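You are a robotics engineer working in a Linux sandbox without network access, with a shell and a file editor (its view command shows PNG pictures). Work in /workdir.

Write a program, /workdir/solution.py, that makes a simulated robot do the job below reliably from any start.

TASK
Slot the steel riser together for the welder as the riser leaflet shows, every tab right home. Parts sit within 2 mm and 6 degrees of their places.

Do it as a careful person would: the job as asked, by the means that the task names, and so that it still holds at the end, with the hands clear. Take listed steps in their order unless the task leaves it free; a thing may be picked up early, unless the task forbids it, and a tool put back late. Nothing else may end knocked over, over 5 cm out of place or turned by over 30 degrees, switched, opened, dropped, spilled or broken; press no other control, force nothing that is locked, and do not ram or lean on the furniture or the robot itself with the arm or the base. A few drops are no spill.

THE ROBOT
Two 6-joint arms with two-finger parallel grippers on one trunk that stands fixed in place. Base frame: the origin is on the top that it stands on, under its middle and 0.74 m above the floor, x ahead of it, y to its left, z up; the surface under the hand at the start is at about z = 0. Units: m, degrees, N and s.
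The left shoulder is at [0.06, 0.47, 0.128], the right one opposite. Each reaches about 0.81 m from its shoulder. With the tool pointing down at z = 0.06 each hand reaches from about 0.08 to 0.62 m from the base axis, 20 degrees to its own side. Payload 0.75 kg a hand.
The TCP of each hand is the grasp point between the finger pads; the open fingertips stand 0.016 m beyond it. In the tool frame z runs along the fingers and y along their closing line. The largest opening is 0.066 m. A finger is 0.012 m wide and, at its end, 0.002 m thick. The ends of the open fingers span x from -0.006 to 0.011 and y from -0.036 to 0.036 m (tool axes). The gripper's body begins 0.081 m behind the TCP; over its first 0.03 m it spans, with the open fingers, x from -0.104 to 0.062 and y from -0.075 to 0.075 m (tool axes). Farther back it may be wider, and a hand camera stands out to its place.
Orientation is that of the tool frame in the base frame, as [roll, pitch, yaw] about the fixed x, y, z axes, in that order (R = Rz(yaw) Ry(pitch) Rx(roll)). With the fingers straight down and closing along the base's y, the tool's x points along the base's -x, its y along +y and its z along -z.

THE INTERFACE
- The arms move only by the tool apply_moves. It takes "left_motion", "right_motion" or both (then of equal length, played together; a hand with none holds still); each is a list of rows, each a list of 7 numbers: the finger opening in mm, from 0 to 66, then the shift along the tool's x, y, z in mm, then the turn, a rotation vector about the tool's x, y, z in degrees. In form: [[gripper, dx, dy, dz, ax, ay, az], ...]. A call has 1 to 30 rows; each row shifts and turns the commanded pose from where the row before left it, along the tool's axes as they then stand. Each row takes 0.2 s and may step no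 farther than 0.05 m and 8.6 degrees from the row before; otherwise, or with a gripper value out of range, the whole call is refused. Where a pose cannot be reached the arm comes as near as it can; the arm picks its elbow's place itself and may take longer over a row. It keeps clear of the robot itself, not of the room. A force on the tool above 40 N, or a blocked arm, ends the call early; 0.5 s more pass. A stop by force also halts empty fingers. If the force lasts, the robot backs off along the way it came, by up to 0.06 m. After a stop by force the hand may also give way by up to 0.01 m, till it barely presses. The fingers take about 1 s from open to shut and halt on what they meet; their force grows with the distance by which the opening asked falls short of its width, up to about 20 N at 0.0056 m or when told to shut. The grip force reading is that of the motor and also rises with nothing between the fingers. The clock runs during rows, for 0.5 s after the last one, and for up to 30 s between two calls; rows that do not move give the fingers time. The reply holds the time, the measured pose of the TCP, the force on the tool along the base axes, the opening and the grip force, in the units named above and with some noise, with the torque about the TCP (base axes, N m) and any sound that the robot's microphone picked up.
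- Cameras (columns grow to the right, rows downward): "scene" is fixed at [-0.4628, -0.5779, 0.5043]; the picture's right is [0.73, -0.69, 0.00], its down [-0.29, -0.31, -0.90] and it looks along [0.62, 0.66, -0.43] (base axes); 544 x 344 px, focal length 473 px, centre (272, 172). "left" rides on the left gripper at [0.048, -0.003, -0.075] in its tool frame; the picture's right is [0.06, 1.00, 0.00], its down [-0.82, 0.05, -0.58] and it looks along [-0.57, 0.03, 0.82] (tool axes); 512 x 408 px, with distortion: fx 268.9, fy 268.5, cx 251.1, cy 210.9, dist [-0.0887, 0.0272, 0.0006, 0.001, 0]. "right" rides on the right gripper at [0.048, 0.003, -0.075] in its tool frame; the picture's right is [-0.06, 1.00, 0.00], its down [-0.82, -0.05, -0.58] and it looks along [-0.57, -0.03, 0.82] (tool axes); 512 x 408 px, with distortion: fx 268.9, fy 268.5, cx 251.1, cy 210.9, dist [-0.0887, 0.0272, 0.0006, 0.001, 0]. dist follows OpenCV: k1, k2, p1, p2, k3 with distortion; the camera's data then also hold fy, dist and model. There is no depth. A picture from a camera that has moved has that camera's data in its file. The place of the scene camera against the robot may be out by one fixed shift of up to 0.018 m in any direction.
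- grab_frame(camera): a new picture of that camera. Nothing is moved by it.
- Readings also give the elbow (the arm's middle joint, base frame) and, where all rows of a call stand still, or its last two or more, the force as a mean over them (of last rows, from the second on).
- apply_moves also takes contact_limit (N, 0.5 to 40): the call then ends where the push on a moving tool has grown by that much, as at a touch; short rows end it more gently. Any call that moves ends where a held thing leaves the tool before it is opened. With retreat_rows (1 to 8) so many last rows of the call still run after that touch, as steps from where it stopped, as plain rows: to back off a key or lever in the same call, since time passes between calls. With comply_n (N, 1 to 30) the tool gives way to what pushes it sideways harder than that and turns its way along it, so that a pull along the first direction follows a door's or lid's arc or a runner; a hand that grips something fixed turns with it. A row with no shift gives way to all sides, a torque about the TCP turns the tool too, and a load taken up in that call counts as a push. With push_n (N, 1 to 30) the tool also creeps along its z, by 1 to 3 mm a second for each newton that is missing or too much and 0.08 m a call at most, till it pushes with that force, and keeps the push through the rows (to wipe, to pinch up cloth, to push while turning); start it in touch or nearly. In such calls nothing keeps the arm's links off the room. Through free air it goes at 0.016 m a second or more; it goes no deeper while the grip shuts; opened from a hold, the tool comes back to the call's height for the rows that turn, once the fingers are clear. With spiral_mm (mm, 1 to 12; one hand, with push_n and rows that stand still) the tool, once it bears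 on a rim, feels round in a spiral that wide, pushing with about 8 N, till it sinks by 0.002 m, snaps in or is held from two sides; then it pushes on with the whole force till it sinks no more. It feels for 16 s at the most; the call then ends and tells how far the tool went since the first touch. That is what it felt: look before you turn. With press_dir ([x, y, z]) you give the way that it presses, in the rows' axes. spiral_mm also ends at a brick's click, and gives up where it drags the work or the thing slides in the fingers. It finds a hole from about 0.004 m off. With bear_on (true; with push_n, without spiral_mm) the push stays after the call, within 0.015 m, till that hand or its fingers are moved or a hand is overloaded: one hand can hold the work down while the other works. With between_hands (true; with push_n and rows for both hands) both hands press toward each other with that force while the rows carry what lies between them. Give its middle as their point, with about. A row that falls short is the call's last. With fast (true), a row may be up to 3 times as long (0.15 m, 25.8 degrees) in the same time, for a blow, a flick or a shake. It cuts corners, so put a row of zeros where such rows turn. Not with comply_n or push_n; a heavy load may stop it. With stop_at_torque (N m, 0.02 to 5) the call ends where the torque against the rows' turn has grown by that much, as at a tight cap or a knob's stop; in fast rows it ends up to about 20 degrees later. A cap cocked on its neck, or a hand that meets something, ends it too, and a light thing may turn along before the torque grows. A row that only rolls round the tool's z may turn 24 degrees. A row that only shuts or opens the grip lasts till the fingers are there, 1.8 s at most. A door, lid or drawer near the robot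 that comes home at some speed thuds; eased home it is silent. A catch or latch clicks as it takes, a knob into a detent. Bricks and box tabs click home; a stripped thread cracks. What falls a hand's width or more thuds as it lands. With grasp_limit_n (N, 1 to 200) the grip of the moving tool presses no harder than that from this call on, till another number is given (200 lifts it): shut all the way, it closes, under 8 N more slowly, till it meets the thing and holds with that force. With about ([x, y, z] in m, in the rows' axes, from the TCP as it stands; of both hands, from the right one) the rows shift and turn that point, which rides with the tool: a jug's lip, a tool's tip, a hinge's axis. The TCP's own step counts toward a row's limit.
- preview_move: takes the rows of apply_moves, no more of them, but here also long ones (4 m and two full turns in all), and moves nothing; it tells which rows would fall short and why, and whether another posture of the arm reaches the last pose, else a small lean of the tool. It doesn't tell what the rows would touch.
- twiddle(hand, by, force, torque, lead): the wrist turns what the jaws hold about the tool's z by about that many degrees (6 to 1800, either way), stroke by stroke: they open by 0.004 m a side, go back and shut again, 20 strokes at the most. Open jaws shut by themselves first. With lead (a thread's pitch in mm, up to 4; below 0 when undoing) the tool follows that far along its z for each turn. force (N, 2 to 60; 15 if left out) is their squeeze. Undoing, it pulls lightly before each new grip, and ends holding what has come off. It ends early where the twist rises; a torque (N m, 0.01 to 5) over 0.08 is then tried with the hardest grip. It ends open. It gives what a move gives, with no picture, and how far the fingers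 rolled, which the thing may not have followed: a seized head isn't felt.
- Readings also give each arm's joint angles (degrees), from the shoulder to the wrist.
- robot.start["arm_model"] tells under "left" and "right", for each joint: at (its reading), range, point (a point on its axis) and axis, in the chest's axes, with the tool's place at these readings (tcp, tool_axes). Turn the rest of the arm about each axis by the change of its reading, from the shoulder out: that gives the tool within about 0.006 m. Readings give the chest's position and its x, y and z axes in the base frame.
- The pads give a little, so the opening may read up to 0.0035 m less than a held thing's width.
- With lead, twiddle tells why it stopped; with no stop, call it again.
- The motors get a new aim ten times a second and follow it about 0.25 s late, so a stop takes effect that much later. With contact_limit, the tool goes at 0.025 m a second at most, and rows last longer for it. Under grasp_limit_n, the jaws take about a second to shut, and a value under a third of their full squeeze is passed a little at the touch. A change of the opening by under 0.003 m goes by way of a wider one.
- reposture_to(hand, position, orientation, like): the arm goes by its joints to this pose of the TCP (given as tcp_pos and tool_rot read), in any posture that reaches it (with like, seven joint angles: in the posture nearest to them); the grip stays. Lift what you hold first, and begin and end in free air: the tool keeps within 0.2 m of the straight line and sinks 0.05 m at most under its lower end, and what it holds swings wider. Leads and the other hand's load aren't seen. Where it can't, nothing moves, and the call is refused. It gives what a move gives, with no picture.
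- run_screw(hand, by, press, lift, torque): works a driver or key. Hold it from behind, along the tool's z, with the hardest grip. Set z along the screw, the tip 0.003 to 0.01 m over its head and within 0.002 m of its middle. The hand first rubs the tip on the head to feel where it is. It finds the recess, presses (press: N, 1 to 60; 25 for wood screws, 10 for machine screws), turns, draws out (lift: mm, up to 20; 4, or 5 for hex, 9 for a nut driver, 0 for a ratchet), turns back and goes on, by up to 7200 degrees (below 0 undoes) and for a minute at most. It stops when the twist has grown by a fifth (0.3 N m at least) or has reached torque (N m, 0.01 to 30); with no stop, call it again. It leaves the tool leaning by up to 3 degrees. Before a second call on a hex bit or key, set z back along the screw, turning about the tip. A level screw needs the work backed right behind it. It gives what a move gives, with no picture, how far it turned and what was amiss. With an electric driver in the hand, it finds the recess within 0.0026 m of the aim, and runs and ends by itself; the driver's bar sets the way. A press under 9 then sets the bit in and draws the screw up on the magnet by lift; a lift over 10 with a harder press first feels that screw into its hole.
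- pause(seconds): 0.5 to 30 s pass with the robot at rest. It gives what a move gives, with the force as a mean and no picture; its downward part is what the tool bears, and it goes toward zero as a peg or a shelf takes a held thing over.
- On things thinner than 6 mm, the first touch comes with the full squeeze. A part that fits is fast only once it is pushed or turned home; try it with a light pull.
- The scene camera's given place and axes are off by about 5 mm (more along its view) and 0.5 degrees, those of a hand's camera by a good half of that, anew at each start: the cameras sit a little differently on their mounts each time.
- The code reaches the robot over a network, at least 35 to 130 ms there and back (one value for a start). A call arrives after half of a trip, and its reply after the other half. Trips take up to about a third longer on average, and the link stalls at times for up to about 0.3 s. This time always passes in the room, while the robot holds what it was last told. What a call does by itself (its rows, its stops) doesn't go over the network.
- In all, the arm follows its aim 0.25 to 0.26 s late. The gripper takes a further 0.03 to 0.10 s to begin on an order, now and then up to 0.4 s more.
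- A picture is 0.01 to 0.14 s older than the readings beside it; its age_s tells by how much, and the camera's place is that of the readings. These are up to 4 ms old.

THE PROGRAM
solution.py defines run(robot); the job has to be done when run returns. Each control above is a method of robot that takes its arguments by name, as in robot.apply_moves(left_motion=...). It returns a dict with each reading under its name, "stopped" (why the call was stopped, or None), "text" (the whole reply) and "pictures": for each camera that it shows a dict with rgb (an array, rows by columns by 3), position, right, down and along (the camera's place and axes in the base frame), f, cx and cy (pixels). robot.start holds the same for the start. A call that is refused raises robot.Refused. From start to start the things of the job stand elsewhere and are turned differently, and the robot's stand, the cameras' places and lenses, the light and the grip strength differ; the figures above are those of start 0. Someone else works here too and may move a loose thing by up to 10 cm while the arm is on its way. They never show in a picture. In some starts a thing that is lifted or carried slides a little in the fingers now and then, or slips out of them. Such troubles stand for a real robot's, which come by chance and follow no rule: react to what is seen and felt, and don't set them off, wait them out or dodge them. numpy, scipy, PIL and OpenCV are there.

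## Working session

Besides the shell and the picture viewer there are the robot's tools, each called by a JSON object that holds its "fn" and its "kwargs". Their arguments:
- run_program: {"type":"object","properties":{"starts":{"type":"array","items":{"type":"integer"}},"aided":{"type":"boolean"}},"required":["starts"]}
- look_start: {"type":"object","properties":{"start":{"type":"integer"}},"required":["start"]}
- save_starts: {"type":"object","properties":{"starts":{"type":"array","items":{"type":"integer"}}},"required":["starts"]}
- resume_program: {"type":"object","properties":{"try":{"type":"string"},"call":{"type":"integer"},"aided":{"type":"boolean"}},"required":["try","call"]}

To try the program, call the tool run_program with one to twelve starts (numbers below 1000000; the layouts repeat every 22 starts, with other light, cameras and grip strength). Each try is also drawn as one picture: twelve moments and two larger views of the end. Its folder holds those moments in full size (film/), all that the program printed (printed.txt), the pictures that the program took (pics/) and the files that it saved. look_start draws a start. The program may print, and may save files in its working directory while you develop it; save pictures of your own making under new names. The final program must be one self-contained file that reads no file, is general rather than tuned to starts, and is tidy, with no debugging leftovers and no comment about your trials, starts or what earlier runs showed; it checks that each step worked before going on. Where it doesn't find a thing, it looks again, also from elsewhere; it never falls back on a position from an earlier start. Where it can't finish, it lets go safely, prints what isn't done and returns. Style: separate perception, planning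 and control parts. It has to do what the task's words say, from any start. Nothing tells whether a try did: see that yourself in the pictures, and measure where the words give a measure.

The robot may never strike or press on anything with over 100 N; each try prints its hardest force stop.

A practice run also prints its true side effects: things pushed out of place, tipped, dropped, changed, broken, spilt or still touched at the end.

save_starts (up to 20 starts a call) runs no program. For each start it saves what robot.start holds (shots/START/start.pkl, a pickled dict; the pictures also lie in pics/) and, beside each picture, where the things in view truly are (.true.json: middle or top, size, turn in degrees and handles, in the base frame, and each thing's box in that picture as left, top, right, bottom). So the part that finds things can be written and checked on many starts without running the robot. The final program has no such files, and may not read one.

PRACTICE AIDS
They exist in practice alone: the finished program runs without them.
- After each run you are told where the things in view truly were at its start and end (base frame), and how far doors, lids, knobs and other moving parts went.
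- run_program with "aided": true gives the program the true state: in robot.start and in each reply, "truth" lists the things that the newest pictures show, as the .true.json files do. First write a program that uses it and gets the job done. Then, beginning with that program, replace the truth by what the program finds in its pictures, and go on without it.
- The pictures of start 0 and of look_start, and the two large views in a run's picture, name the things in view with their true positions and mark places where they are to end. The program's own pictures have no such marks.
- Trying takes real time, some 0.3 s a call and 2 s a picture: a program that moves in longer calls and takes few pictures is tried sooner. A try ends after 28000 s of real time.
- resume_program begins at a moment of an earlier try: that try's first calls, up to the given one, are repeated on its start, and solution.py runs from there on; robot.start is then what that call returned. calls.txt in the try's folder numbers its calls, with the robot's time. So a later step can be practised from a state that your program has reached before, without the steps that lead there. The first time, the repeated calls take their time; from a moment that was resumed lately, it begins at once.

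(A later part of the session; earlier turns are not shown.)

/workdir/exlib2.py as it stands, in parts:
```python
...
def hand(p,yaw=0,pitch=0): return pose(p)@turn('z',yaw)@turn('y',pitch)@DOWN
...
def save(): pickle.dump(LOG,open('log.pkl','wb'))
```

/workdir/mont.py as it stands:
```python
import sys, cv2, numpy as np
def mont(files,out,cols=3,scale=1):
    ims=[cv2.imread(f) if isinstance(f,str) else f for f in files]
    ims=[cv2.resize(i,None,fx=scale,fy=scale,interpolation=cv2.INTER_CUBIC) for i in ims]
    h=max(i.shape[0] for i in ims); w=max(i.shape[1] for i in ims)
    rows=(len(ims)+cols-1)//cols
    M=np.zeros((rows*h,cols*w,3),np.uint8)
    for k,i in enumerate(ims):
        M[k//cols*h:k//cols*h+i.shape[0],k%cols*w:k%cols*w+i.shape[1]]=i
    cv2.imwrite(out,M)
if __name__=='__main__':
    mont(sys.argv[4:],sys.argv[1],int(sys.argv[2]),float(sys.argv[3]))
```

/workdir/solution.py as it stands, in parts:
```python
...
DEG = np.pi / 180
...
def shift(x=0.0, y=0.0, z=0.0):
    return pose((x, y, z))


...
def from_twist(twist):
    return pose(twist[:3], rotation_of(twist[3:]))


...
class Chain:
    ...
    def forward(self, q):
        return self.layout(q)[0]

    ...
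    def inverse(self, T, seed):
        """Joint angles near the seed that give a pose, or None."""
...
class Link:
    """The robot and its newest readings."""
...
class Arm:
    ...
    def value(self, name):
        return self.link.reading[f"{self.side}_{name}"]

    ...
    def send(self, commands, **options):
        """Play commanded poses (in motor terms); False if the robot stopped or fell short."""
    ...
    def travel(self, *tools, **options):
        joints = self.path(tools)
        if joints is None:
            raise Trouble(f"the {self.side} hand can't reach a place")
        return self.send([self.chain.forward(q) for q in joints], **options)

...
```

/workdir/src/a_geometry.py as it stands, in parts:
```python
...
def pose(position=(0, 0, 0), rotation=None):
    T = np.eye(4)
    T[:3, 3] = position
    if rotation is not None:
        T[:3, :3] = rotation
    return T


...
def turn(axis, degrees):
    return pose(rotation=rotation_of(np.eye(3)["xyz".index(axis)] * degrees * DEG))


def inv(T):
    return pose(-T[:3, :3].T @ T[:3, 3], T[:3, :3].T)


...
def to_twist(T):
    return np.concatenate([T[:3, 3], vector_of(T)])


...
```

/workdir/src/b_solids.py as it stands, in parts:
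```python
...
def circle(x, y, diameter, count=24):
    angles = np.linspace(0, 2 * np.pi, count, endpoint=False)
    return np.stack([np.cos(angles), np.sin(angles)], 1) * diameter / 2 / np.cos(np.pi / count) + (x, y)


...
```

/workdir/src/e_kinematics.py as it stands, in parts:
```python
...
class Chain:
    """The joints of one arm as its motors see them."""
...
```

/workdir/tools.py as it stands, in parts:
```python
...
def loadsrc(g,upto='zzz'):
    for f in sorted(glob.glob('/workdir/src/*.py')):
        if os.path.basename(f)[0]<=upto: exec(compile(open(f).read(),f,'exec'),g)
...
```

```bash
cd /workdir; d=$(ls -d runs/* | tail -1); cut -c1-330 $d/ex.txt; tail -5 $d/printed.txt
```

```text
cal left [  0.78 433.67] [8.22 5.08]
cal left [  0.76 418.34] [3.16 0.69]
cal left [  0.77 306.22] [0.3  0.29]
cal left [  0.73 417.21] [0.31 0.07]
cal left [  0.81 415.16] [0.4  0.12]
[-0.11 -0.   -0.07  2.08  2.44  2.47 -0.    0.   -0.   -0.09  0.14  0.  ] [ 0.01  0.    0.1  -0.42  0.74  0.44] [117.86  46.31  12.  ] -90.62115580646554
cal right [  0.71 430.3 ] [24.    6.26]
cal right [  0.7  441.64] [2.81 0.25]
cal right [  0.67 309.94] [1.2  0.17]
cal right [  0.7  407.22] [3.13 0.29]
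cal right [  0.73 406.77] [1.08 0.4 ]
[-0.69 -0.92  0.52  4.1  -1.16  1.36  0.    0.03 -0.02  0.44  0.04 -0.  ] [-0.   -1.56  0.11  3.95 -0.44 -2.04] [128.56  50.86  12.  ] -89.12646676314264
time 35.63214063644409
{'stopped': None, 'text': "right hand would fall short: row 1 (row 1: the arm would meet the robot's body; short by 0.057 m and 0.0 degrees; no clear posture reaches the last pose from here)", 'right hand would fall short': "row 1 (row 1: the arm would meet the robot's body; short by 0.057 m and 0.0 degrees; no clear posture rea
{'stopped': None, 'text': 'every row is in reach', 'every row is in reach': '', 'truth': [{'name': 'cheek plate', 'centre': [0.107, 0.336, 0.045], 'size': [0.108, 0.006, 0.08], 'yaw': 20.0, 'tilt': 0, 'foot_top_z': [0.005, 0.085]}, {'name': 'cross web', 'centre': [0.138, 0.25, 0.04], 'size': [0.104, 0.006, 0.071], 'yaw': 20.0, '
   0 [3.12 1.69 0.4 ] [-0.27  0.65 -0.4 ] q [ 0.12  0.09 -0.23  0.4  -0.47 -0.43] s [ 0.24  0.5  -0.52 -0.4  -0.38 -0.25]
   1 [-0.78 -1.66  0.21] [ 0.39 -0.2  -0.18] q [-0.04 -0.02 -0.02 -0.45  0.17 -0.06] s [ 0.24  0.5  -0.52  0.4  -0.38 -0.25]
   2 [1.61 3.85 0.08] [-0.41  0.37 -0.1 ] q [ 0.33 -0.02  0.01  0.5  -0.29  0.05] s [-0.24  0.33 -0.35 -0.4   0.38 -0.12]
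   3 [-1.33 -3.25  0.12] [ 0.53 -0.22  0.22] q [-0.2  -0.07  0.07 -0.59  0.13  0.24] s [ 0.24  0.16 -0.17  0.4  -0.38  0.15]
   4 [2.68 2.99 1.11] [-0.26  0.61 -0.1 ] q [ 0.29 -0.04 -0.17  0.38 -0.35  0.06] s [-0.24 -0.5   0.52 -0.4   0.38  0.25]
   5 [-3.16 -4.54 -1.69] [ 0.21 -0.44 -0.  ] q [-0.54 -0.06  0.44 -0.29  0.03 -0.44] s [ 0.24 -0.45 -0.52  0.4  -0.38 -0.25]
   6 [1.57 3.58 2.08] [-0.48  0.14  0.07] q [ 0.28 -0.01 -0.42  0.53  0.37  0.15] s [-0.24 -0.5   0.52 -0.4   0.11 -0.25]
   7 [-2.51 -2.84 -3.28] [ 0.41 -0.29 -0.38] q [-0.22 -0.    0.67 -0.48 -0.44 -0.43] s [ 0.24 -0.35 -0.52  0.4   0.38  0.25]
   8 [0.65 3.48 1.7 ] [-0.26 -0.17 -0.03] q [ 0.37  0.02 -0.38  0.24  0.57  0.25] s [-0.24 -0.23  0.52 -0.4  -0.38 -0.25]
   9 [ 0.49 -3.89 -0.63] [ 0.3   0.3  -0.07] q [-0.39  0.03  0.08 -0.27 -0.45 -0.36] s [ 0.24 -0.13 -0.52  0.4   0.38  0.25]
   10 [0.57 5.06 1.33] [-0.39 -0.2   0.47] q [ 0.52  0.02 -0.3   0.38  0.55  0.85] s [-0.24 -0.07  0.52 -0.4  -0.38 -0.25]
   11 [ 0.22 -4.46  0.51] [ 0.27  0.16 -0.38] q [-0.47  0.   -0.11 -0.26 -0.1  -0.76] s [ 0.24 -0.05 -0.52  0.4   0.38  0.25]
(0, 0, -2)
   0 [-1.4   4.05 -3.5 ] [-0.46 -0.42 -0.02] q [ 0.32  0.18  0.44  0.41 -0.12  0.16] s [-0.24  0.01 -0.52 -0.4  -0.38 -0.25]
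   1 [ 0.61 -2.9   0.38] [ 0.52 -0.04 -0.11] q [-0.13  0.13 -0.29 -0.55  0.11 -0.03] s [ 0.24  0.5   0.52  0.4  -0.38  0.25]
   2 [ 1.24  2.15 -1.24] [-0.26  0.6  -0.11] q [ 0.14 -0.1   0.41  0.38 -0.86 -0.11] s [-0.24  0.5  -0.52 -0.4   0.38  0.07]
   3 [-1.2  -4.06  2.75] [ 0.42 -0.35  0.39] q [-0.34 -0.12 -0.39 -0.51  0.78  0.24] s [ 0.24 -0.5   0.52  0.4  -0.38 -0.25]
   4 [ 0.77  3.97 -1.63] [-0.52  0.43 -0.4 ] q [ 0.27 -0.08  0.46  0.62 -0.72 -0.35] s [-0.24 -0.5  -0.52 -0.4   0.38  0.25]
   5 [-0.2  -2.74  3.02] [ 0.52 -0.26  0.3 ] q [-0.11 -0.06 -0.53 -0.6   0.76  0.42] s [ 0.24 -0.5   0.52  0.4  -0.38 -0.25]
(0, 0, -4)
   0 [ 0.58  3.77 -3.8 ] [-0.42  0.31 -0.49] q [ 0.29  0.1   0.62  0.5  -0.96 -0.37] s [-0.24 -0.5  -0.52 -0.4   0.38  0.25]
   1 [-0.33 -4.63  2.27] [ 0.11 -0.27  0.35] q [-0.55  0.07 -0.57 -0.17  0.76 -0.14] s [ 0.24  0.5   0.52  0.4  -0.38 -0.25]
   2 [ 0.57  3.58 -2.9 ] [-0.28  0.18  0.01] q [ 0.34  0.11  0.42  0.32 -0.67  0.23] s [-0.24  0.5  -0.52 -0.4   0.38 -0.25]
   3 [-1.04 -3.19  0.98] [ 0.29 -0.46 -0.03] q [-0.28  0.09 -0.34 -0.39  0.66 -0.16] s [ 0.24  0.5   0.52  0.4  -0.38  0.25]
   4 [ 1.35  2.09 -1.22] [-0.43  0.32  0.17] q [ 0.08  0.1   0.09  0.51 -0.44  0.07] s [-0.24  0.5  -0.52 -0.4   0.38 -0.25]
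   5 [-1.14 -1.93 -0.96] [ 0.41 -0.28  0.17] q [-0.07  0.05  0.12 -0.49  0.04  0.28] s [ 0.24  0.5   0.52  0.4  -0.38  0.11]
(1, 0, -4)
   0 [1.01 1.9  1.45] [-0.19  0.06 -0.31] q [ 0.18  0.   -0.3   0.22  0.27 -0.21] s [-0.24  0.47  0.52 -0.4  -0.01  0.25]
   1 [-1.56 -3.13 -0.77] [ 0.52 -0.29  0.39] q [-0.19 -0.01  0.17 -0.6   0.04  0.43] s [ 0.24  0.32 -0.52  0.4   0.38 -0.25]
   2 [0.42 3.16 0.12] [-0.83  0.15 -0.36] q [ 0.03 -0.03  0.02  0.91  0.   -0.66] s [-0.24  0.19  0.52 -0.4   0.27  0.25]
   3 [-0.18 -3.19  1.03] [ 0.73 -0.05  0.31] q [-0.08 -0.06 -0.13 -0.79  0.11  0.51] s [ 0.24 -0.37  0.24  0.4  -0.38 -0.25]
   4 [ 2.86  3.28 -0.21] [-0.32  0.74 -0.41] q [ 0.3  -0.    0.04  0.46 -0.71 -0.28] s [-0.24 -0.5  -0.52 -0.4   0.38  0.25]
   5 [-0.93 -3.34 -0.46] [ 0.32 -0.1   0.4 ] q [-0.31 -0.    0.1  -0.35 -0.04  0.22] s [ 0.24 -0.35  0.52  0.4  -0.38 -0.25]
(1, 1, -4)
   0 [-0.41  2.73  0.61] [-0.5   0.03 -0.44] q [ 0.12 -0.16  0.12  0.53  0.09 -0.51] s [-0.24 -0.24  0.52 -0.4  -0.08  0.25]
   1 [-0.22 -2.42  1.36] [0.6  0.06 0.31] q [-0.05 -0.16 -0.04 -0.62  0.04  0.48] s [ 0.24 -0.5   0.52  0.4   0.38 -0.25]
   2 [-0.31  3.4  -0.57] [-0.64  0.13 -0.16] q [ 0.14 -0.13  0.32  0.7  -0.21 -0.27] s [-0.24 -0.5  -0.52 -0.4   0.06  0.25]
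   3 [ 0.53 -3.21  1.97] [0.48 0.13 0.06] q [-0.2  -0.08 -0.28 -0.48  0.16  0.04] s [ 0.24 -0.5   0.52  0.4  -0.38 -0.25]
   4 [1.31 3.52 0.56] [-0.18  0.16  0.18] q [ 0.4   0.   -0.12  0.22 -0.01  0.49] s [-0.24 -0.5  -0.52 -0.4   0.38  0.25]
   5 [-0.87 -3.03 -0.85] [ 0.19 -0.14  0.17] q [-0.32  0.06  0.09 -0.22 -0.04 -0.08] s [ 0.24 -0.29 -0.52  0.4   0.23  0.25]
(0, 0, -4)
   0 [3.17 4.22 0.87] [-0.33  0.31 -0.24] q [ 0.45  0.21 -0.5   0.4   0.04  0.07] s [-0.24  0.5   0.52 -0.4   0.12  0.09]
   1 [-2.29 -3.17 -2.72] [ 0.35 -0.56  0.17] q [-0.27  0.18  0.28 -0.46  0.03  0.08] s [ 0.24  0.5  -0.52  0.4   0.12  0.14]
   2 [ 1.1   2.84 -0.68] [-0.58  0.09  0.26] q [ 0.13  0.16 -0.11  0.63 -0.04  0.16] s [-0.24  0.5   0.52 -0.4   0.04  0.25]
   3 [-1.22 -3.46 -0.32] [ 0.8  -0.24 -0.29] q [-0.1  -0.03  0.1  -0.89  0.03 -0.06] s [ 0.24  0.5  -0.52  0.4   0.06  0.25]
   4 [0.65 2.53 0.37] [-0.38  0.14  0.16] q [ 0.16 -0.03 -0.03  0.43 -0.01  0.16] s [-0.24  0.32  0.52 -0.4   0.03 -0.25]
   5 [-0.13 -1.85  0.4 ] [ 0.27  0.05 -0.42] q [-0.13 -0.06  0.   -0.28 -0.04 -0.44] s [ 0.24 -0.36  0.37  0.4  -0.02  0.25]
(0, 0, 10)
   0 [ 1.07  2.6  14.38] [-0.22  0.18  0.29] q [ 0.25 -0.92 -1.53  0.27  2.31  0.44] s [-0.24 -0.5   0.19 -0.4  -0.08 -0.25]
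   1 [ 1.19 -4.28  0.97] [ 0.24  0.67 -0.01] q [-0.48 -0.17  0.05 -0.14 -0.59 -0.45] s [ 0.24 -0.5  -0.52  0.4   0.38  0.25]
   2 [-0.46  3.71  1.45] [-0.24 -0.49 -0.19] q [ 0.41  0.04 -0.36  0.16  0.84  0.17] s [-0.24 -0.5   0.52 -0.4  -0.38 -0.25]
   3 [ 0.04 -2.79 -1.62] [ 0.51  0.19 -0.13] q [-0.15  0.02  0.3  -0.5  -0.59 -0.12] s [ 0.24  0.44 -0.52  0.4   0.38  0.25]
   4 [-0.72  3.02  0.18] [-0.72 -0.29  0.25] q [ 0.07  0.03 -0.08  0.71  0.46  0.09] s [-0.24  0.33  0.52 -0.4  -0.38 -0.25]
   5 [ 0.41 -2.3   0.02] [0.4  0.14 0.16] q [-0.12  0.01 -0.02 -0.4  -0.19  0.17] s [ 0.24  0.25 -0.52  0.4   0.38 -0.  ]
8 [ 0.11 -3.74  0.62]
6 [-1.64  3.57 -3.92]
4 [-0.9  -2.54  0.36]
2 [0.69 4.52 0.12]
0 [-0.61 -5.12  2.  ]
-2 [ 0.42  2.92 -1.17]
-4 [-1.01 -3.15  0.07]
-6 [0.09 2.96 0.4 ]
-8 [ 0.08 -2.48  0.21]
-10 [ 0.1   2.97 -0.42]
-12 [ 0.53 -3.48  1.9 ]
           ~~~~~~~~~~~~^^
Refused: row 1 steps farther than a row can; nothing moved
```

```bash
cd /workdir; cat > ex4.py <<'E'
def run(robot):
  try:
    link=Link(robot); L,R=link.arms['left'],link.arms['right']
    R.travel(hand((250,-300,230)))
    rng=np.random.default_rng(0); D=[]
    L.travel(hand((130,50,110),-90)); q0=L.chain.inverse(L.command,L.q); c=np.zeros(6)
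    for i in range(240):
        n=[1,4][i//120]
        new=c if i%6==5 else np.clip(c+rng.normal(0,1,6)*rng.choice([0.1,0.25,0.5],6),-1.2,1.2)
        L.send([L.chain.forward(q0+(c+(new-c)*(k+1)/n)*DEG) for k in range(n)]); c=new
        D.append((n,c.copy(),(L.q-q0)/DEG,link.reading['time'],L.value('ft_force'),L.value('moment')))
    pickle.dump(D,open('hist.pkl','wb'))
  finally: save()
E
cat src/*.py exlib2.py ex4.py > solution.py
```

```text
(no output)
```

{"fn": "run_program", "kwargs": {"starts": [0]}}

```text
start 0: the program ran to its end; ended at 273 s after 242 calls; force stops 0; side effects: none; picture: runs/008_start0/film.png
truly, at the start (base frame, m): cheek plate middle [0.107, 0.336, 0.045], turned 20.0 degrees; cross web middle [0.138, 0.25, 0.04], turned 20.0 degrees; tabbed gusset middle [0.132, -0.113, 0.034], turned 0.0 degrees; short bush middle [-0.005, -0.214, 0.011], turned 165.0 degrees; cheek plate middle [0.122, 0.293, 0.045], turned 20.0 degrees; cross web middle [0.154, 0.206, 0.04], turned 20.0 degrees; tabbed gusset middle [0.132, -0.159, 0.034], turned 0.0 degrees; short bush middle [-0.013, -0.124, 0.011], turned 166.0 degrees; slotted top plate middle [0.196, -0.159, 0.021], turned -90.0 degrees; tall boss middle [0.316, -0.312, 0.014], turned 169.0 degrees; brass pilot middle [0.264, -0.102, 0.02], turned 85.0 degrees; riser leaflet middle [0.402, -0.012, 0.133], turned -94.0 degrees; bush rack middle [0.13, -0.175, 0.009], turned -90.0 degrees; slotted sole plate middle [0.13, 0.05, 0.006], turned -90.0 degrees; plate rack middle [0.13, 0.271, 0.008], turned -70.0 degrees; red guide post middle [0.436, -0.438, 0.043], turned -90.0 degrees
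truly, at the end (base frame, m): cheek plate middle [0.107, 0.336, 0.045], turned 20.0 degrees; cross web middle [0.138, 0.25, 0.04], turned 20.0 degrees; tabbed gusset middle [0.132, -0.113, 0.034], turned 0.0 degrees; short bush middle [-0.005, -0.214, 0.011], turned 165.0 degrees; cheek plate middle [0.122, 0.293, 0.045], turned 20.0 degrees; cross web middle [0.154, 0.206, 0.04], turned 20.0 degrees; tabbed gusset middle [0.132, -0.159, 0.034], turned 0.0 degrees; short bush middle [-0.013, -0.124, 0.011], turned 166.0 degrees; slotted top plate middle [0.196, -0.159, 0.021], turned -90.0 degrees; tall boss middle [0.316, -0.312, 0.014], turned 169.0 degrees; brass pilot middle [0.264, -0.102, 0.02], turned 85.0 degrees; slotted sole plate middle [0.13, 0.05, 0.006], turned -90.0 degrees; plate rack middle [0.13, 0.271, 0.008], turned -70.0 degrees; black rest button middle [0.274, -0.438, 0.023], turned -90.0 degrees; bush rack middle [0.13, -0.175, 0.009], turned -90.0 degrees; riser leaflet middle [0.402, -0.012, 0.133], turned -94.0 degrees
```

```bash
cd /workdir; cat > m5.py <<'E'
from tools import *
d=sorted(glob.glob('runs/*'))[-1] if len(sys.argv)<2 else sys.argv[1]
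D=pickle.load(open(d+'/hist.pkl','rb'))
N=np.array([x[0] for x in D]);C=np.array([x[1] for x in D]);Q=np.array([x[2] for x in D])
im=np.full((900,1350,3),255,np.uint8)
for j in range(6):
    ox,oy=225+450*(j%3),225+450*(j//3)
    for t in np.arange(-1,1.1,0.25):
        cv2.line(im,(ox-200,int(oy+t*200)),(ox+200,int(oy+t*200)),(220,220,220) if t else (0,0,0));cv2.line(im,(int(ox+t*200),oy-200),(int(ox+t*200),oy+200),(220,220,220) if t else (0,0,0))
    for i in range(1,len(D)):
        x=C[i,j]-Q[i-1,j]; y=Q[i,j]-Q[i-1,j]
        col=(0,160,0) if i%6==5 else (0,0,255) if N[i]==1 else (255,0,0)
        if max(abs(x),abs(y))<1.1: cv2.circle(im,(int(ox+x*200),int(oy-y*200)),2,col,-1)
cv2.imwrite('v/a.png',im)
E
python3 m5.py
```

```text
(no output)
```

View /workdir/v/a.png

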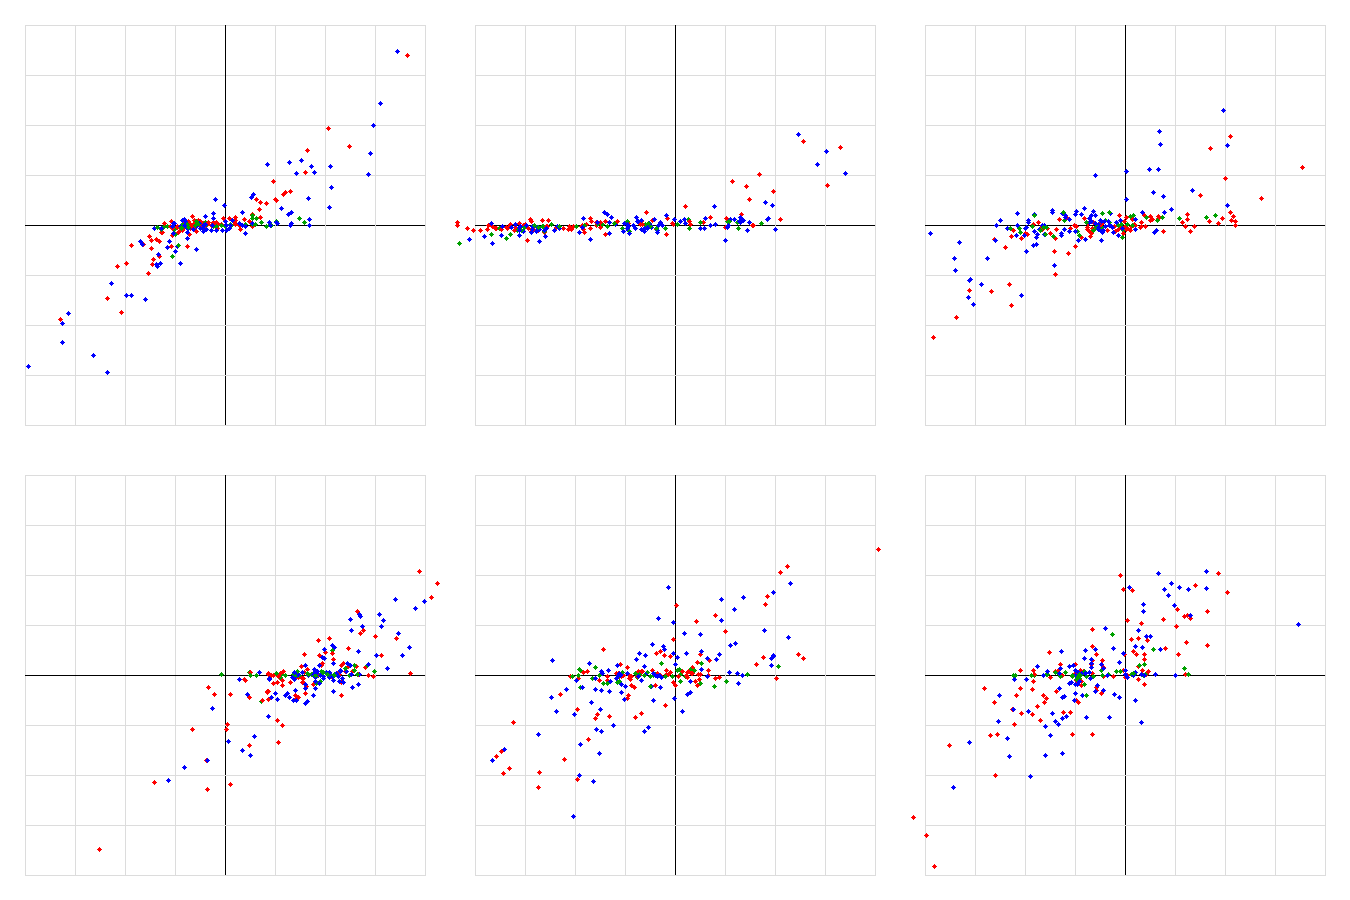

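```bash
cd /workdir; cat > m6.py <<'E'
from tools import *
d=sorted(glob.glob('runs/*'))[-1] if len(sys.argv)<2 else sys.argv[1]
D=pickle.load(open(d+'/hist.pkl','rb'))
N=np.array([x[0] for x in D]);C=np.array([x[1] for x in D]);Q=np.array([x[2] for x in D])
im=np.full((1080,1500,3),255,np.uint8)
for j in range(6):
    y0=90+180*j
    for A,col in((C,(0,0,255)),(Q,(255,0,0))):
        pts=np.stack([np.arange(120)*12+20,y0-A[120:,j]*65],1).astype(np.int32)
        cv2.polylines(im,[pts],False,col,1)
        for p in pts: cv2.circle(im,tuple(p),2,col,-1)
cv2.imwrite('v/a.png',im)
dC=np.diff(C,axis=0);dQ=np.diff(Q,axis=0)
for j in range(6):
    k=np.abs(dQ[:,j])>0.1
    X=np.c_[np.ones(len(dQ)),np.sign(dQ[:,j]),dQ[:,j],C[1:]][k]; y=(Q-C)[1:,j][k]
    b=np.linalg.lstsq(X,y,rcond=None)[0]; print(j,k.sum(),b,(y-X@b).std())
E
python3 m6.py
```

```text
0 66 [-0.02 -0.15  0.06 -0.09 -0.07 -0.06 -0.01  0.04  0.02] 0.09287297304195301
1 19 [ 0.5  -1.04 -0.04  0.04  0.3   0.19  0.19  0.05  0.13] 0.11302744556717129
2 42 [ 0.12 -0.19  0.16  0.02  0.06 -0.16  0.01 -0.   -0.03] 0.15175051592314284
3 76 [-0.44  0.01 -0.21  0.    0.01 -0.01 -0.   -0.    0.01] 0.1266323205625708
4 82 [ 0.05 -0.03 -0.04 -0.05 -0.05 -0.04 -0.06 -0.1  -0.03] 0.20358608401772954
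5 113 [ 0.11 -0.05  0.08 -0.08 -0.03 -0.1  -0.02  0.01  0.04] 0.17743884028816628
```

View /workdir/v/a.png

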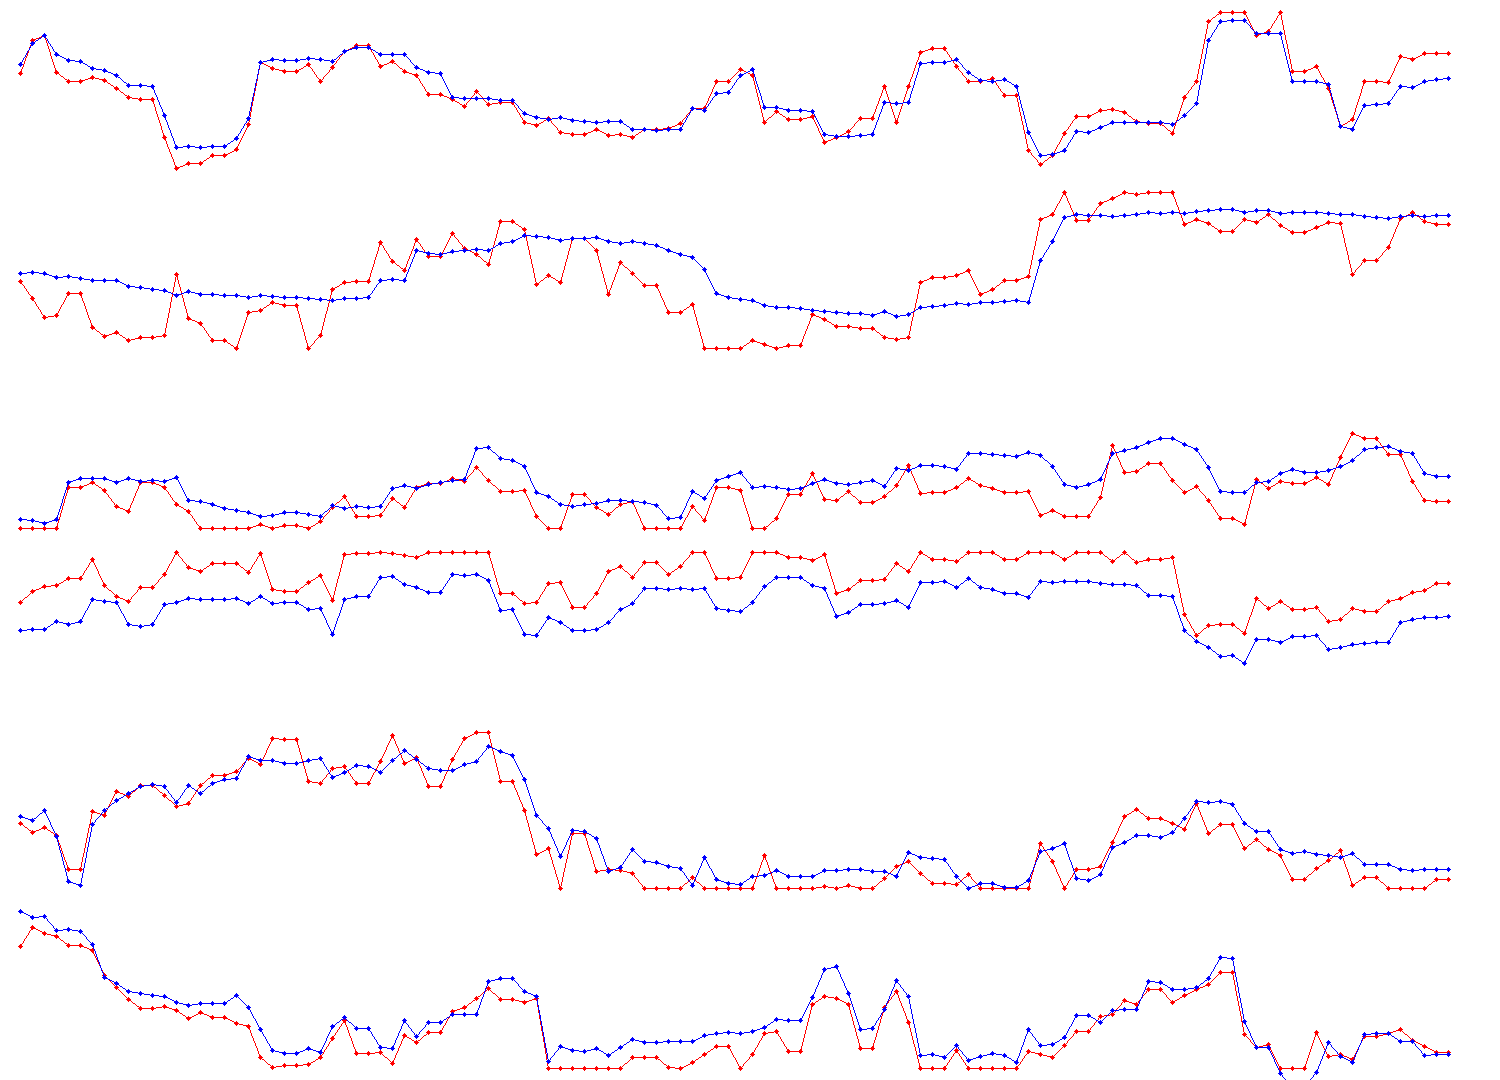

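```bash
cd /workdir; cat > m7.py <<'E'
from tools import *
D=pickle.load(open('runs/008_start0/hist.pkl','rb'))
N=np.array([x[0] for x in D]);C=np.array([x[1] for x in D]);Q=np.array([x[2] for x in D])
dC=np.diff(C,axis=0);dQ=np.diff(Q,axis=0);E=Q-C
for n in (1,4):
  for j in range(6):
    k=(N[1:]==n)
    for name,X in (('dC',dC),('dQ',np.where(np.arange(6)==j,dC,dQ))):
        X=np.c_[np.ones(len(dQ)),E[:-1,j],X][k]; y=dQ[k,j]
        b=np.linalg.lstsq(X,y,rcond=None)[0]; print(n,j,name,b,(y-X@b).std().round(3))
e=E-E.mean(0)
for j in range(6): print(j,[round(np.corrcoef(e[l:,j],e[:-l,j])[0,1],2) for l in (1,2,3,5,10,20)])
for i in range(186,200): print(C[i,[0,3,4,5]],Q[i,[0,3,4,5]],D[i][3])
E
python3 m7.py
```

```text
1 0 dC [ 0.04 -0.4   0.55 -0.01  0.03  0.   -0.02  0.01] 0.068
1 0 dQ [ 0.04 -0.41  0.55  0.2   0.   -0.01 -0.    0.04] 0.066
1 1 dC [ 0.05 -0.11 -0.    0.14 -0.01  0.01 -0.04  0.  ] 0.06
1 1 dQ [ 0.05 -0.11  0.05  0.14 -0.08 -0.   -0.01  0.  ] 0.059
1 2 dC [-0.   -0.21 -0.02  0.02  0.3  -0.01  0.06  0.04] 0.082
1 2 dQ [-0.   -0.2  -0.07 -0.05  0.29 -0.01 -0.01  0.03] 0.085
1 3 dC [-0.19 -0.46  0.1   0.02 -0.04  0.63  0.03 -0.05] 0.112
1 3 dQ [-0.2  -0.48  0.12 -0.16 -0.04  0.65 -0.01 -0.14] 0.11
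1 4 dC [ 0.05 -0.47 -0.07 -0.05 -0.03 -0.01  0.51 -0.04] 0.141
1 4 dQ [ 0.04 -0.47 -0.04  0.07 -0.29  0.02  0.52 -0.05] 0.137
1 5 dC [ 0.07 -0.36  0.    0.06 -0.01  0.1  -0.06  0.62] 0.131
1 5 dQ [ 0.07 -0.41  0.09  0.13 -0.04  0.01 -0.12  0.62] 0.133
4 0 dC [ 0.   -0.28  0.68  0.   -0.02  0.08 -0.02  0.01] 0.101
4 0 dQ [ 0.   -0.27  0.69 -0.12 -0.07  0.06 -0.09  0.07] 0.098
4 1 dC [ 0.03 -0.13  0.02  0.14 -0.04  0.02  0.01 -0.02] 0.076
4 1 dQ [ 0.03 -0.13 -0.01  0.15 -0.2   0.08  0.04 -0.03] 0.069
4 2 dC [ 0.07 -0.27 -0.07  0.05  0.35  0.01  0.02 -0.03] 0.095
4 2 dQ [ 0.07 -0.26 -0.08 -0.09  0.34 -0.04 -0.06 -0.01] 0.096
4 3 dC [-0.2  -0.44  0.    0.01 -0.03  0.58  0.11 -0.04] 0.082
4 3 dQ [-0.2  -0.42 -0.02  0.15 -0.    0.58  0.11 -0.1 ] 0.079
4 4 dC [ 0.04 -0.46  0.09 -0.05 -0.12 -0.09  0.43 -0.01] 0.142
4 4 dQ [ 0.05 -0.53 -0.   -0.02 -0.55  0.02  0.44 -0.  ] 0.13
4 5 dC [ 0.06 -0.42 -0.01 -0.04 -0.01 -0.08 -0.06  0.79] 0.137
4 5 dQ [ 0.06 -0.41  0.04 -0.18 -0.01 -0.28  0.05  0.77] 0.13
0 [np.float64(0.67), np.float64(0.48), np.float64(0.37), np.float64(0.19), np.float64(0.24), np.float64(0.29)]
1 [np.float64(0.83), np.float64(0.7), np.float64(0.58), np.float64(0.45), np.float64(0.34), np.float64(0.02)]
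2 [np.float64(0.71), np.float64(0.51), np.float64(0.37), np.float64(0.16), np.float64(0.08), np.float64(0.23)]
3 [np.float64(0.44), np.float64(0.18), np.float64(-0.08), np.float64(-0.08), np.float64(-0.02), np.float64(-0.23)]
4 [np.float64(0.47), np.float64(0.19), np.float64(0.08), np.float64(0.02), np.float64(0.06), np.float64(-0.12)]
5 [np.float64(0.57), np.float64(0.37), np.float64(0.22), np.float64(0.14), np.float64(0.04), np.float64(0.06)]
[-0.4   1.07 -1.2  -0.23] [-0.33  0.69 -1.02 -0.12] 197.6
[-0.8   1.16 -1.17 -0.1 ] [-0.68  0.65 -0.93  0.31] 199.0
[-0.73  0.56 -1.2  -0.12] [-0.71  0.22 -0.93  0.36] 200.4
[-0.64  0.62 -1.16 -0.22] [-0.71  0.27 -0.92 -0.05] 201.8
[-0.44  0.76 -1.2  -0.9 ] [-0.7   0.39 -0.91 -0.61] 203.2
[-0.44  0.76 -1.2  -0.9 ] [-0.69  0.39 -0.95 -0.6 ] 204.6
[ 0.06  0.78 -1.06 -0.27] [-0.19  0.4  -0.94 -0.3 ] 206.0
[-0.51  1.03 -0.86 -0.03] [-0.21  0.45 -1.03  0.14] 207.4
[ 0.05  0.89 -0.79 -0.49] [-0.2   0.35 -0.65 -0.09] 208.8
[ 0.58  1.2  -0.98 -1.2 ] [ 0.41  0.73 -0.73 -1.  ] 210.2
[ 0.63  1.09 -1.13 -1.2 ] [ 0.43  0.73 -0.75 -1.  ] 211.7
[ 0.63  1.09 -1.13 -1.2 ] [ 0.42  0.75 -0.76 -1.04] 213.1
[ 0.36  1.06 -1.15 -0.93] [ 0.47  0.65 -1.03 -0.85] 214.5
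[ 0.13  1.2  -0.99 -1.2 ] [ 0.27  0.79 -1.21 -1.08] 215.9
```

```bash
cd /workdir; cat > m8.py <<'E'
from tools import *
loadsrc(globals(),'e')
st=pickle.load(open('shots/0/start.pkl','rb')); ch=Chain(st['arm_model']['left'],np.array([0,0,127.9]))
D=pickle.load(open('runs/008_start0/hist.pkl','rb'))
N=np.array([x[0] for x in D]);C=np.array([x[1] for x in D]);Q=np.array([x[2] for x in D])
q0=ch.inverse(pose((130,50,110))@turn('z',-90)@turn('y',180),ch.at)
TC=[ch.forward(q0+c*DEG) for c in C];TQ=[ch.forward(q0+c*DEG) for c in Q]
T0=ch.forward(q0)
c=np.array([to_twist(inv(T0)@T) for T in TC]);q=np.array([to_twist(inv(T0)@T) for T in TQ]);c[:,3:]/=DEG;q[:,3:]/=DEG
im=np.full((900,1350,3),255,np.uint8)
for j in range(6):
    ox,oy=225+450*(j%3),225+450*(j//3); s=15 if j<3 else 100
    for i in range(len(D)):
        cv2.circle(im,(int(ox+c[i,j]*s),int(oy-(q[i,j]-c[i,j])*s*2)),2,(0,0,255) if N[i]==1 else (255,0,0),-1)
    cv2.line(im,(ox-200,oy),(ox+200,oy),(0,0,0))
cv2.imwrite('v/a.png',im)
# periodicity of wrist errors against commanded euler angles / joint angles
E=Q-C
eul=np.array([Rotation.from_matrix(T[:3,:3]).as_euler('xyz',degrees=True) for T in TC]); eul[:,0]%=360
pos=np.array([T[:3,3] for T in TC])
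for name,X,ps in (('eul',eul,np.arange(0.15,2,0.01)),('joint',C,np.arange(0.15,2,0.01)),('pos',pos,np.arange(0.5,8,0.05))):
  for j in range(6):
    best=max((abs(np.mean((E[:,j]-E[:,j].mean())*np.exp(2j*np.pi*X[:,k]/p))),k,p) for k in range(X.shape[1]) for p in ps)
    print(name,j,np.round(best,3))
E
python3 m8.py
```

```text
eul 0 [0.04 1.   1.67]
eul 1 [0.13 0.   1.36]
eul 2 [0.05 0.   1.09]
eul 3 [0.03 0.   1.39]
eul 4 [0.05 1.   0.65]
eul 5 [0.03 0.   0.22]
joint 0 [0.05 0.   0.51]
joint 1 [0.13 1.   1.42]
joint 2 [0.07 3.   1.47]
joint 3 [0.04 3.   0.36]
joint 4 [0.07 4.   1.52]
joint 5 [0.04 4.   0.32]
pos 0 [0.03 0.   7.5 ]
pos 1 [0.07 1.   6.1 ]
pos 2 [0.06 1.   4.95]
pos 3 [0.03 0.   5.7 ]
pos 4 [0.04 0.   1.  ]
pos 5 [0.03 2.   3.05]
```

```bash
cd /workdir; cat > ex4.py <<'E'
def run(robot):
  try:
    link=Link(robot); L,R=link.arms['left'],link.arms['right']
    L.travel(hand((130,50,130),-90)); D=[]
    seq=[[0,0.01*(-1)**i,0,0,0,0] for i in range(8)]+[[0,0.25,0,0,0,0]]*20+[[0,0,0,0,0,0.1]]*14+[[0,0,0,0,0,-0.5]]*8+[[0,0,0,0.1,0,0]]*14+[[0,0,2,0,0,0]]*14+[[0.3,0,0,0,0,0]]*20
    for row in seq:
        L.send([L.command@from_twist(np.array(row)*[1,1,1,DEG,DEG,DEG])])
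        D.append((1,L.chain.inverse(L.command,L.q)/DEG,L.q/DEG,link.reading['time'],L.value('ft_force'),L.value('moment')))
    pickle.dump(D,open('hist.pkl','wb'))
  finally: save()
E
cat src/*.py exlib2.py ex4.py > solution.py
cat > m6.py <<'E'
from tools import *
d=sorted(glob.glob('runs/*'))[-1] if len(sys.argv)<2 else sys.argv[1]
D=pickle.load(open(d+'/hist.pkl','rb'))
C=np.array([x[1] for x in D]);Q=np.array([x[2] for x in D])
im=np.full((900,1250,3),255,np.uint8)
for j in range(6):
    y0=75+150*j; m=(C[:,j].max()+C[:,j].min())/2; s=130/max(np.ptp(C[:,j]),1.5)
    cv2.line(im,(5,y0),(5,int(y0-s*0.5)),(0,0,0),2)
    for A,col in((C,(0,0,255)),(Q,(255,0,0))):
        pts=np.stack([np.arange(len(C))*12+20,y0-(A[:,j]-m)*s],1).astype(np.int32)
        cv2.polylines(im,[pts],False,col,1)
        for p in pts: cv2.circle(im,tuple(p),2,col,-1)
cv2.imwrite('v/a.png',im)
E
```

```text
(no output)
```

{"fn": "run_program", "kwargs": {"starts": [0], "aided": true}}

```text
start 0: the program ran to its end; ended at 83 s after 99 calls; force stops 0; side effects: none; picture: runs/009_start0/film.png
truly, at the start (base frame, m): cheek plate middle [0.107, 0.336, 0.045], turned 20.0 degrees; cross web middle [0.138, 0.25, 0.04], turned 20.0 degrees; tabbed gusset middle [0.132, -0.113, 0.034], turned 0.0 degrees; short bush middle [-0.005, -0.214, 0.011], turned 165.0 degrees; cheek plate middle [0.122, 0.293, 0.045], turned 20.0 degrees; cross web middle [0.154, 0.206, 0.04], turned 20.0 degrees; tabbed gusset middle [0.132, -0.159, 0.034], turned 0.0 degrees; short bush middle [-0.013, -0.124, 0.011], turned 166.0 degrees; slotted top plate middle [0.196, -0.159, 0.021], turned -90.0 degrees; tall boss middle [0.316, -0.312, 0.014], turned 169.0 degrees; brass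 pilot middle [0.264, -0.102, 0.02], turned 85.0 degrees; riser leaflet middle [0.402, -0.012, 0.133], turned -94.0 degrees; bush rack middle [0.13, -0.175, 0.009], turned -90.0 degrees; slotted sole plate middle [0.13, 0.05, 0.006], turned -90.0 degrees; plate rack middle [0.13, 0.271, 0.008], turned -70.0 degrees; red guide post middle [0.436, -0.438, 0.043], turned -90.0 degrees
truly, at the end (base frame, m): cheek plate middle [0.107, 0.336, 0.045], turned 20.0 degrees; cross web middle [0.138, 0.25, 0.04], turned 20.0 degrees; tabbed gusset middle [0.132, -0.113, 0.034], turned 0.0 degrees; short bush middle [-0.005, -0.214, 0.011], turned 165.0 degrees; cheek plate middle [0.122, 0.293, 0.045], turned 20.0 degrees; cross web middle [0.154, 0.206, 0.04], turned 20.0 degrees; tabbed gusset middle [0.132, -0.159, 0.034], turned 0.0 degrees; short bush middle [-0.013, -0.124, 0.011], turned 166.0 degrees; slotted top plate middle [0.196, -0.159, 0.021], turned -90.0 degrees; tall boss middle [0.316, -0.312, 0.014], turned 169.0 degrees; brass pilot middle [0.264, -0.102, 0.02], turned 85.0 degrees; slotted sole plate middle [0.13, 0.05, 0.006], turned -90.0 degrees; riser leaflet middle [0.402, -0.012, 0.133], turned -94.0 degrees; plate rack middle [0.13, 0.271, 0.008], turned -70.0 degrees; bush rack middle [0.13, -0.175, 0.009], turned -90.0 degrees; red guide post middle [0.436, -0.438, 0.043], turned -90.0 degrees
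```

```bash
cd /workdir; python3 m6.py
```

```text
(no output)
```

View /workdir/v/a.png

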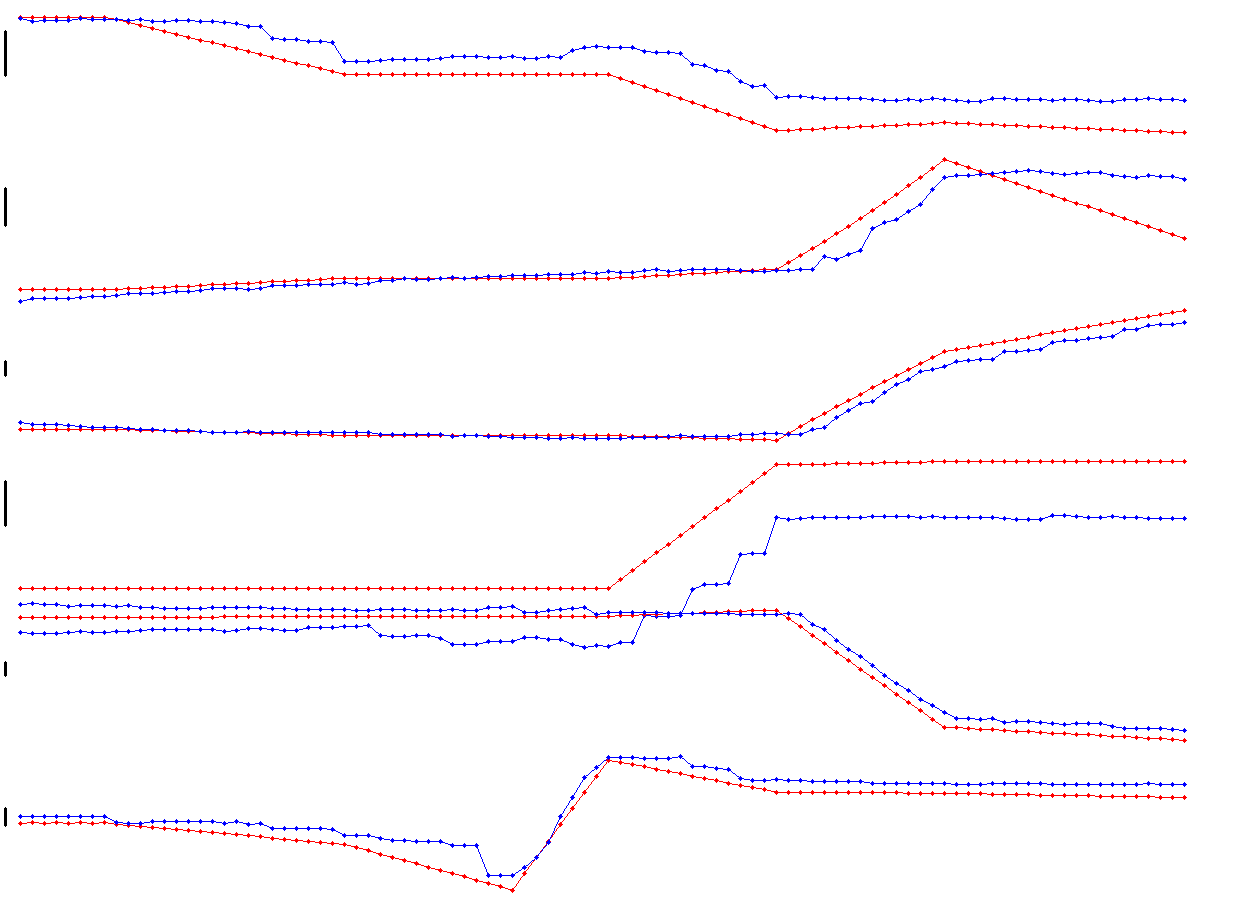

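```bash
cd /workdir; cat > ex4.py <<'E'
def run(robot):
  try:
    link=Link(robot); L,R=link.arms['left'],link.arms['right']
    L.travel(hand((130,50,110),-90)); D=[]; T0=L.command
    rng=np.random.default_rng(1)
    tw=[np.array(x)*[1,1,1,DEG,DEG,DEG] for x in ([0,0,0,0,0,0],[0,0,0,0,0,1],[0,0,0,0,0,2],[0,0,0,0.7,0,2],[0,0,0,1.4,0,2],[0,0,0,1.4,1,2])]
    for mode in range(3):
      for rep in range(4):
        for t in tw:
            T=T0@from_twist(t)
            seq=[[T],[T@shift(0,0,-2),T@shift(0,0,2),T@shift(0,0,-2),T],[T@turn('z',1.5),T]][mode]
            L.send(seq)
            D.append((1,L.chain.inverse(L.command,L.q)/DEG,L.q/DEG,link.reading['time'],L.value('ft_force'),L.value('moment')))
    pickle.dump(D,open('hist.pkl','wb'))
  finally: save()
E
cat src/*.py exlib2.py ex4.py > solution.py
```

```text
(no output)
```

{"fn": "run_program", "kwargs": {"starts": [0], "aided": true}}

```text
start 0: the program ran to its end; ended at 81 s after 73 calls; force stops 0; side effects: none; picture: runs/010_start0/film.png
truly, at the start (base frame, m): cheek plate middle [0.107, 0.336, 0.045], turned 20.0 degrees; cross web middle [0.138, 0.25, 0.04], turned 20.0 degrees; tabbed gusset middle [0.132, -0.113, 0.034], turned 0.0 degrees; short bush middle [-0.005, -0.214, 0.011], turned 165.0 degrees; cheek plate middle [0.122, 0.293, 0.045], turned 20.0 degrees; cross web middle [0.154, 0.206, 0.04], turned 20.0 degrees; tabbed gusset middle [0.132, -0.159, 0.034], turned 0.0 degrees; short bush middle [-0.013, -0.124, 0.011], turned 166.0 degrees; slotted top plate middle [0.196, -0.159, 0.021], turned -90.0 degrees; tall boss middle [0.316, -0.312, 0.014], turned 169.0 degrees; brass pilot middle [0.264, -0.102, 0.02], turned 85.0 degrees; riser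 leaflet middle [0.402, -0.012, 0.133], turned -94.0 degrees; bush rack middle [0.13, -0.175, 0.009], turned -90.0 degrees; slotted sole plate middle [0.13, 0.05, 0.006], turned -90.0 degrees; plate rack middle [0.13, 0.271, 0.008], turned -70.0 degrees; red guide post middle [0.436, -0.438, 0.043], turned -90.0 degrees
truly, at the end (base frame, m): cheek plate middle [0.107, 0.336, 0.045], turned 20.0 degrees; cross web middle [0.138, 0.25, 0.04], turned 20.0 degrees; tabbed gusset middle [0.132, -0.113, 0.034], turned 0.0 degrees; short bush middle [-0.005, -0.214, 0.011], turned 165.0 degrees; cheek plate middle [0.122, 0.293, 0.045], turned 20.0 degrees; cross web middle [0.154, 0.206, 0.04], turned 20.0 degrees; tabbed gusset middle [0.132, -0.159, 0.034], turned 0.0 degrees; short bush middle [-0.013, -0.124, 0.011], turned 166.0 degrees; slotted top plate middle [0.196, -0.159, 0.021], turned -90.0 degrees; tall boss middle [0.316, -0.312, 0.014], turned 169.0 degrees; brass pilot middle [0.264, -0.102, 0.02], turned 85.0 degrees; slotted sole plate middle [0.13, 0.05, 0.006], turned -90.0 degrees; riser leaflet middle [0.402, -0.012, 0.133], turned -94.0 degrees; plate rack middle [0.13, 0.271, 0.008], turned -70.0 degrees; bush rack middle [0.13, -0.175, 0.009], turned -90.0 degrees; red guide post middle [0.436, -0.438, 0.043], turned -90.0 degrees
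```

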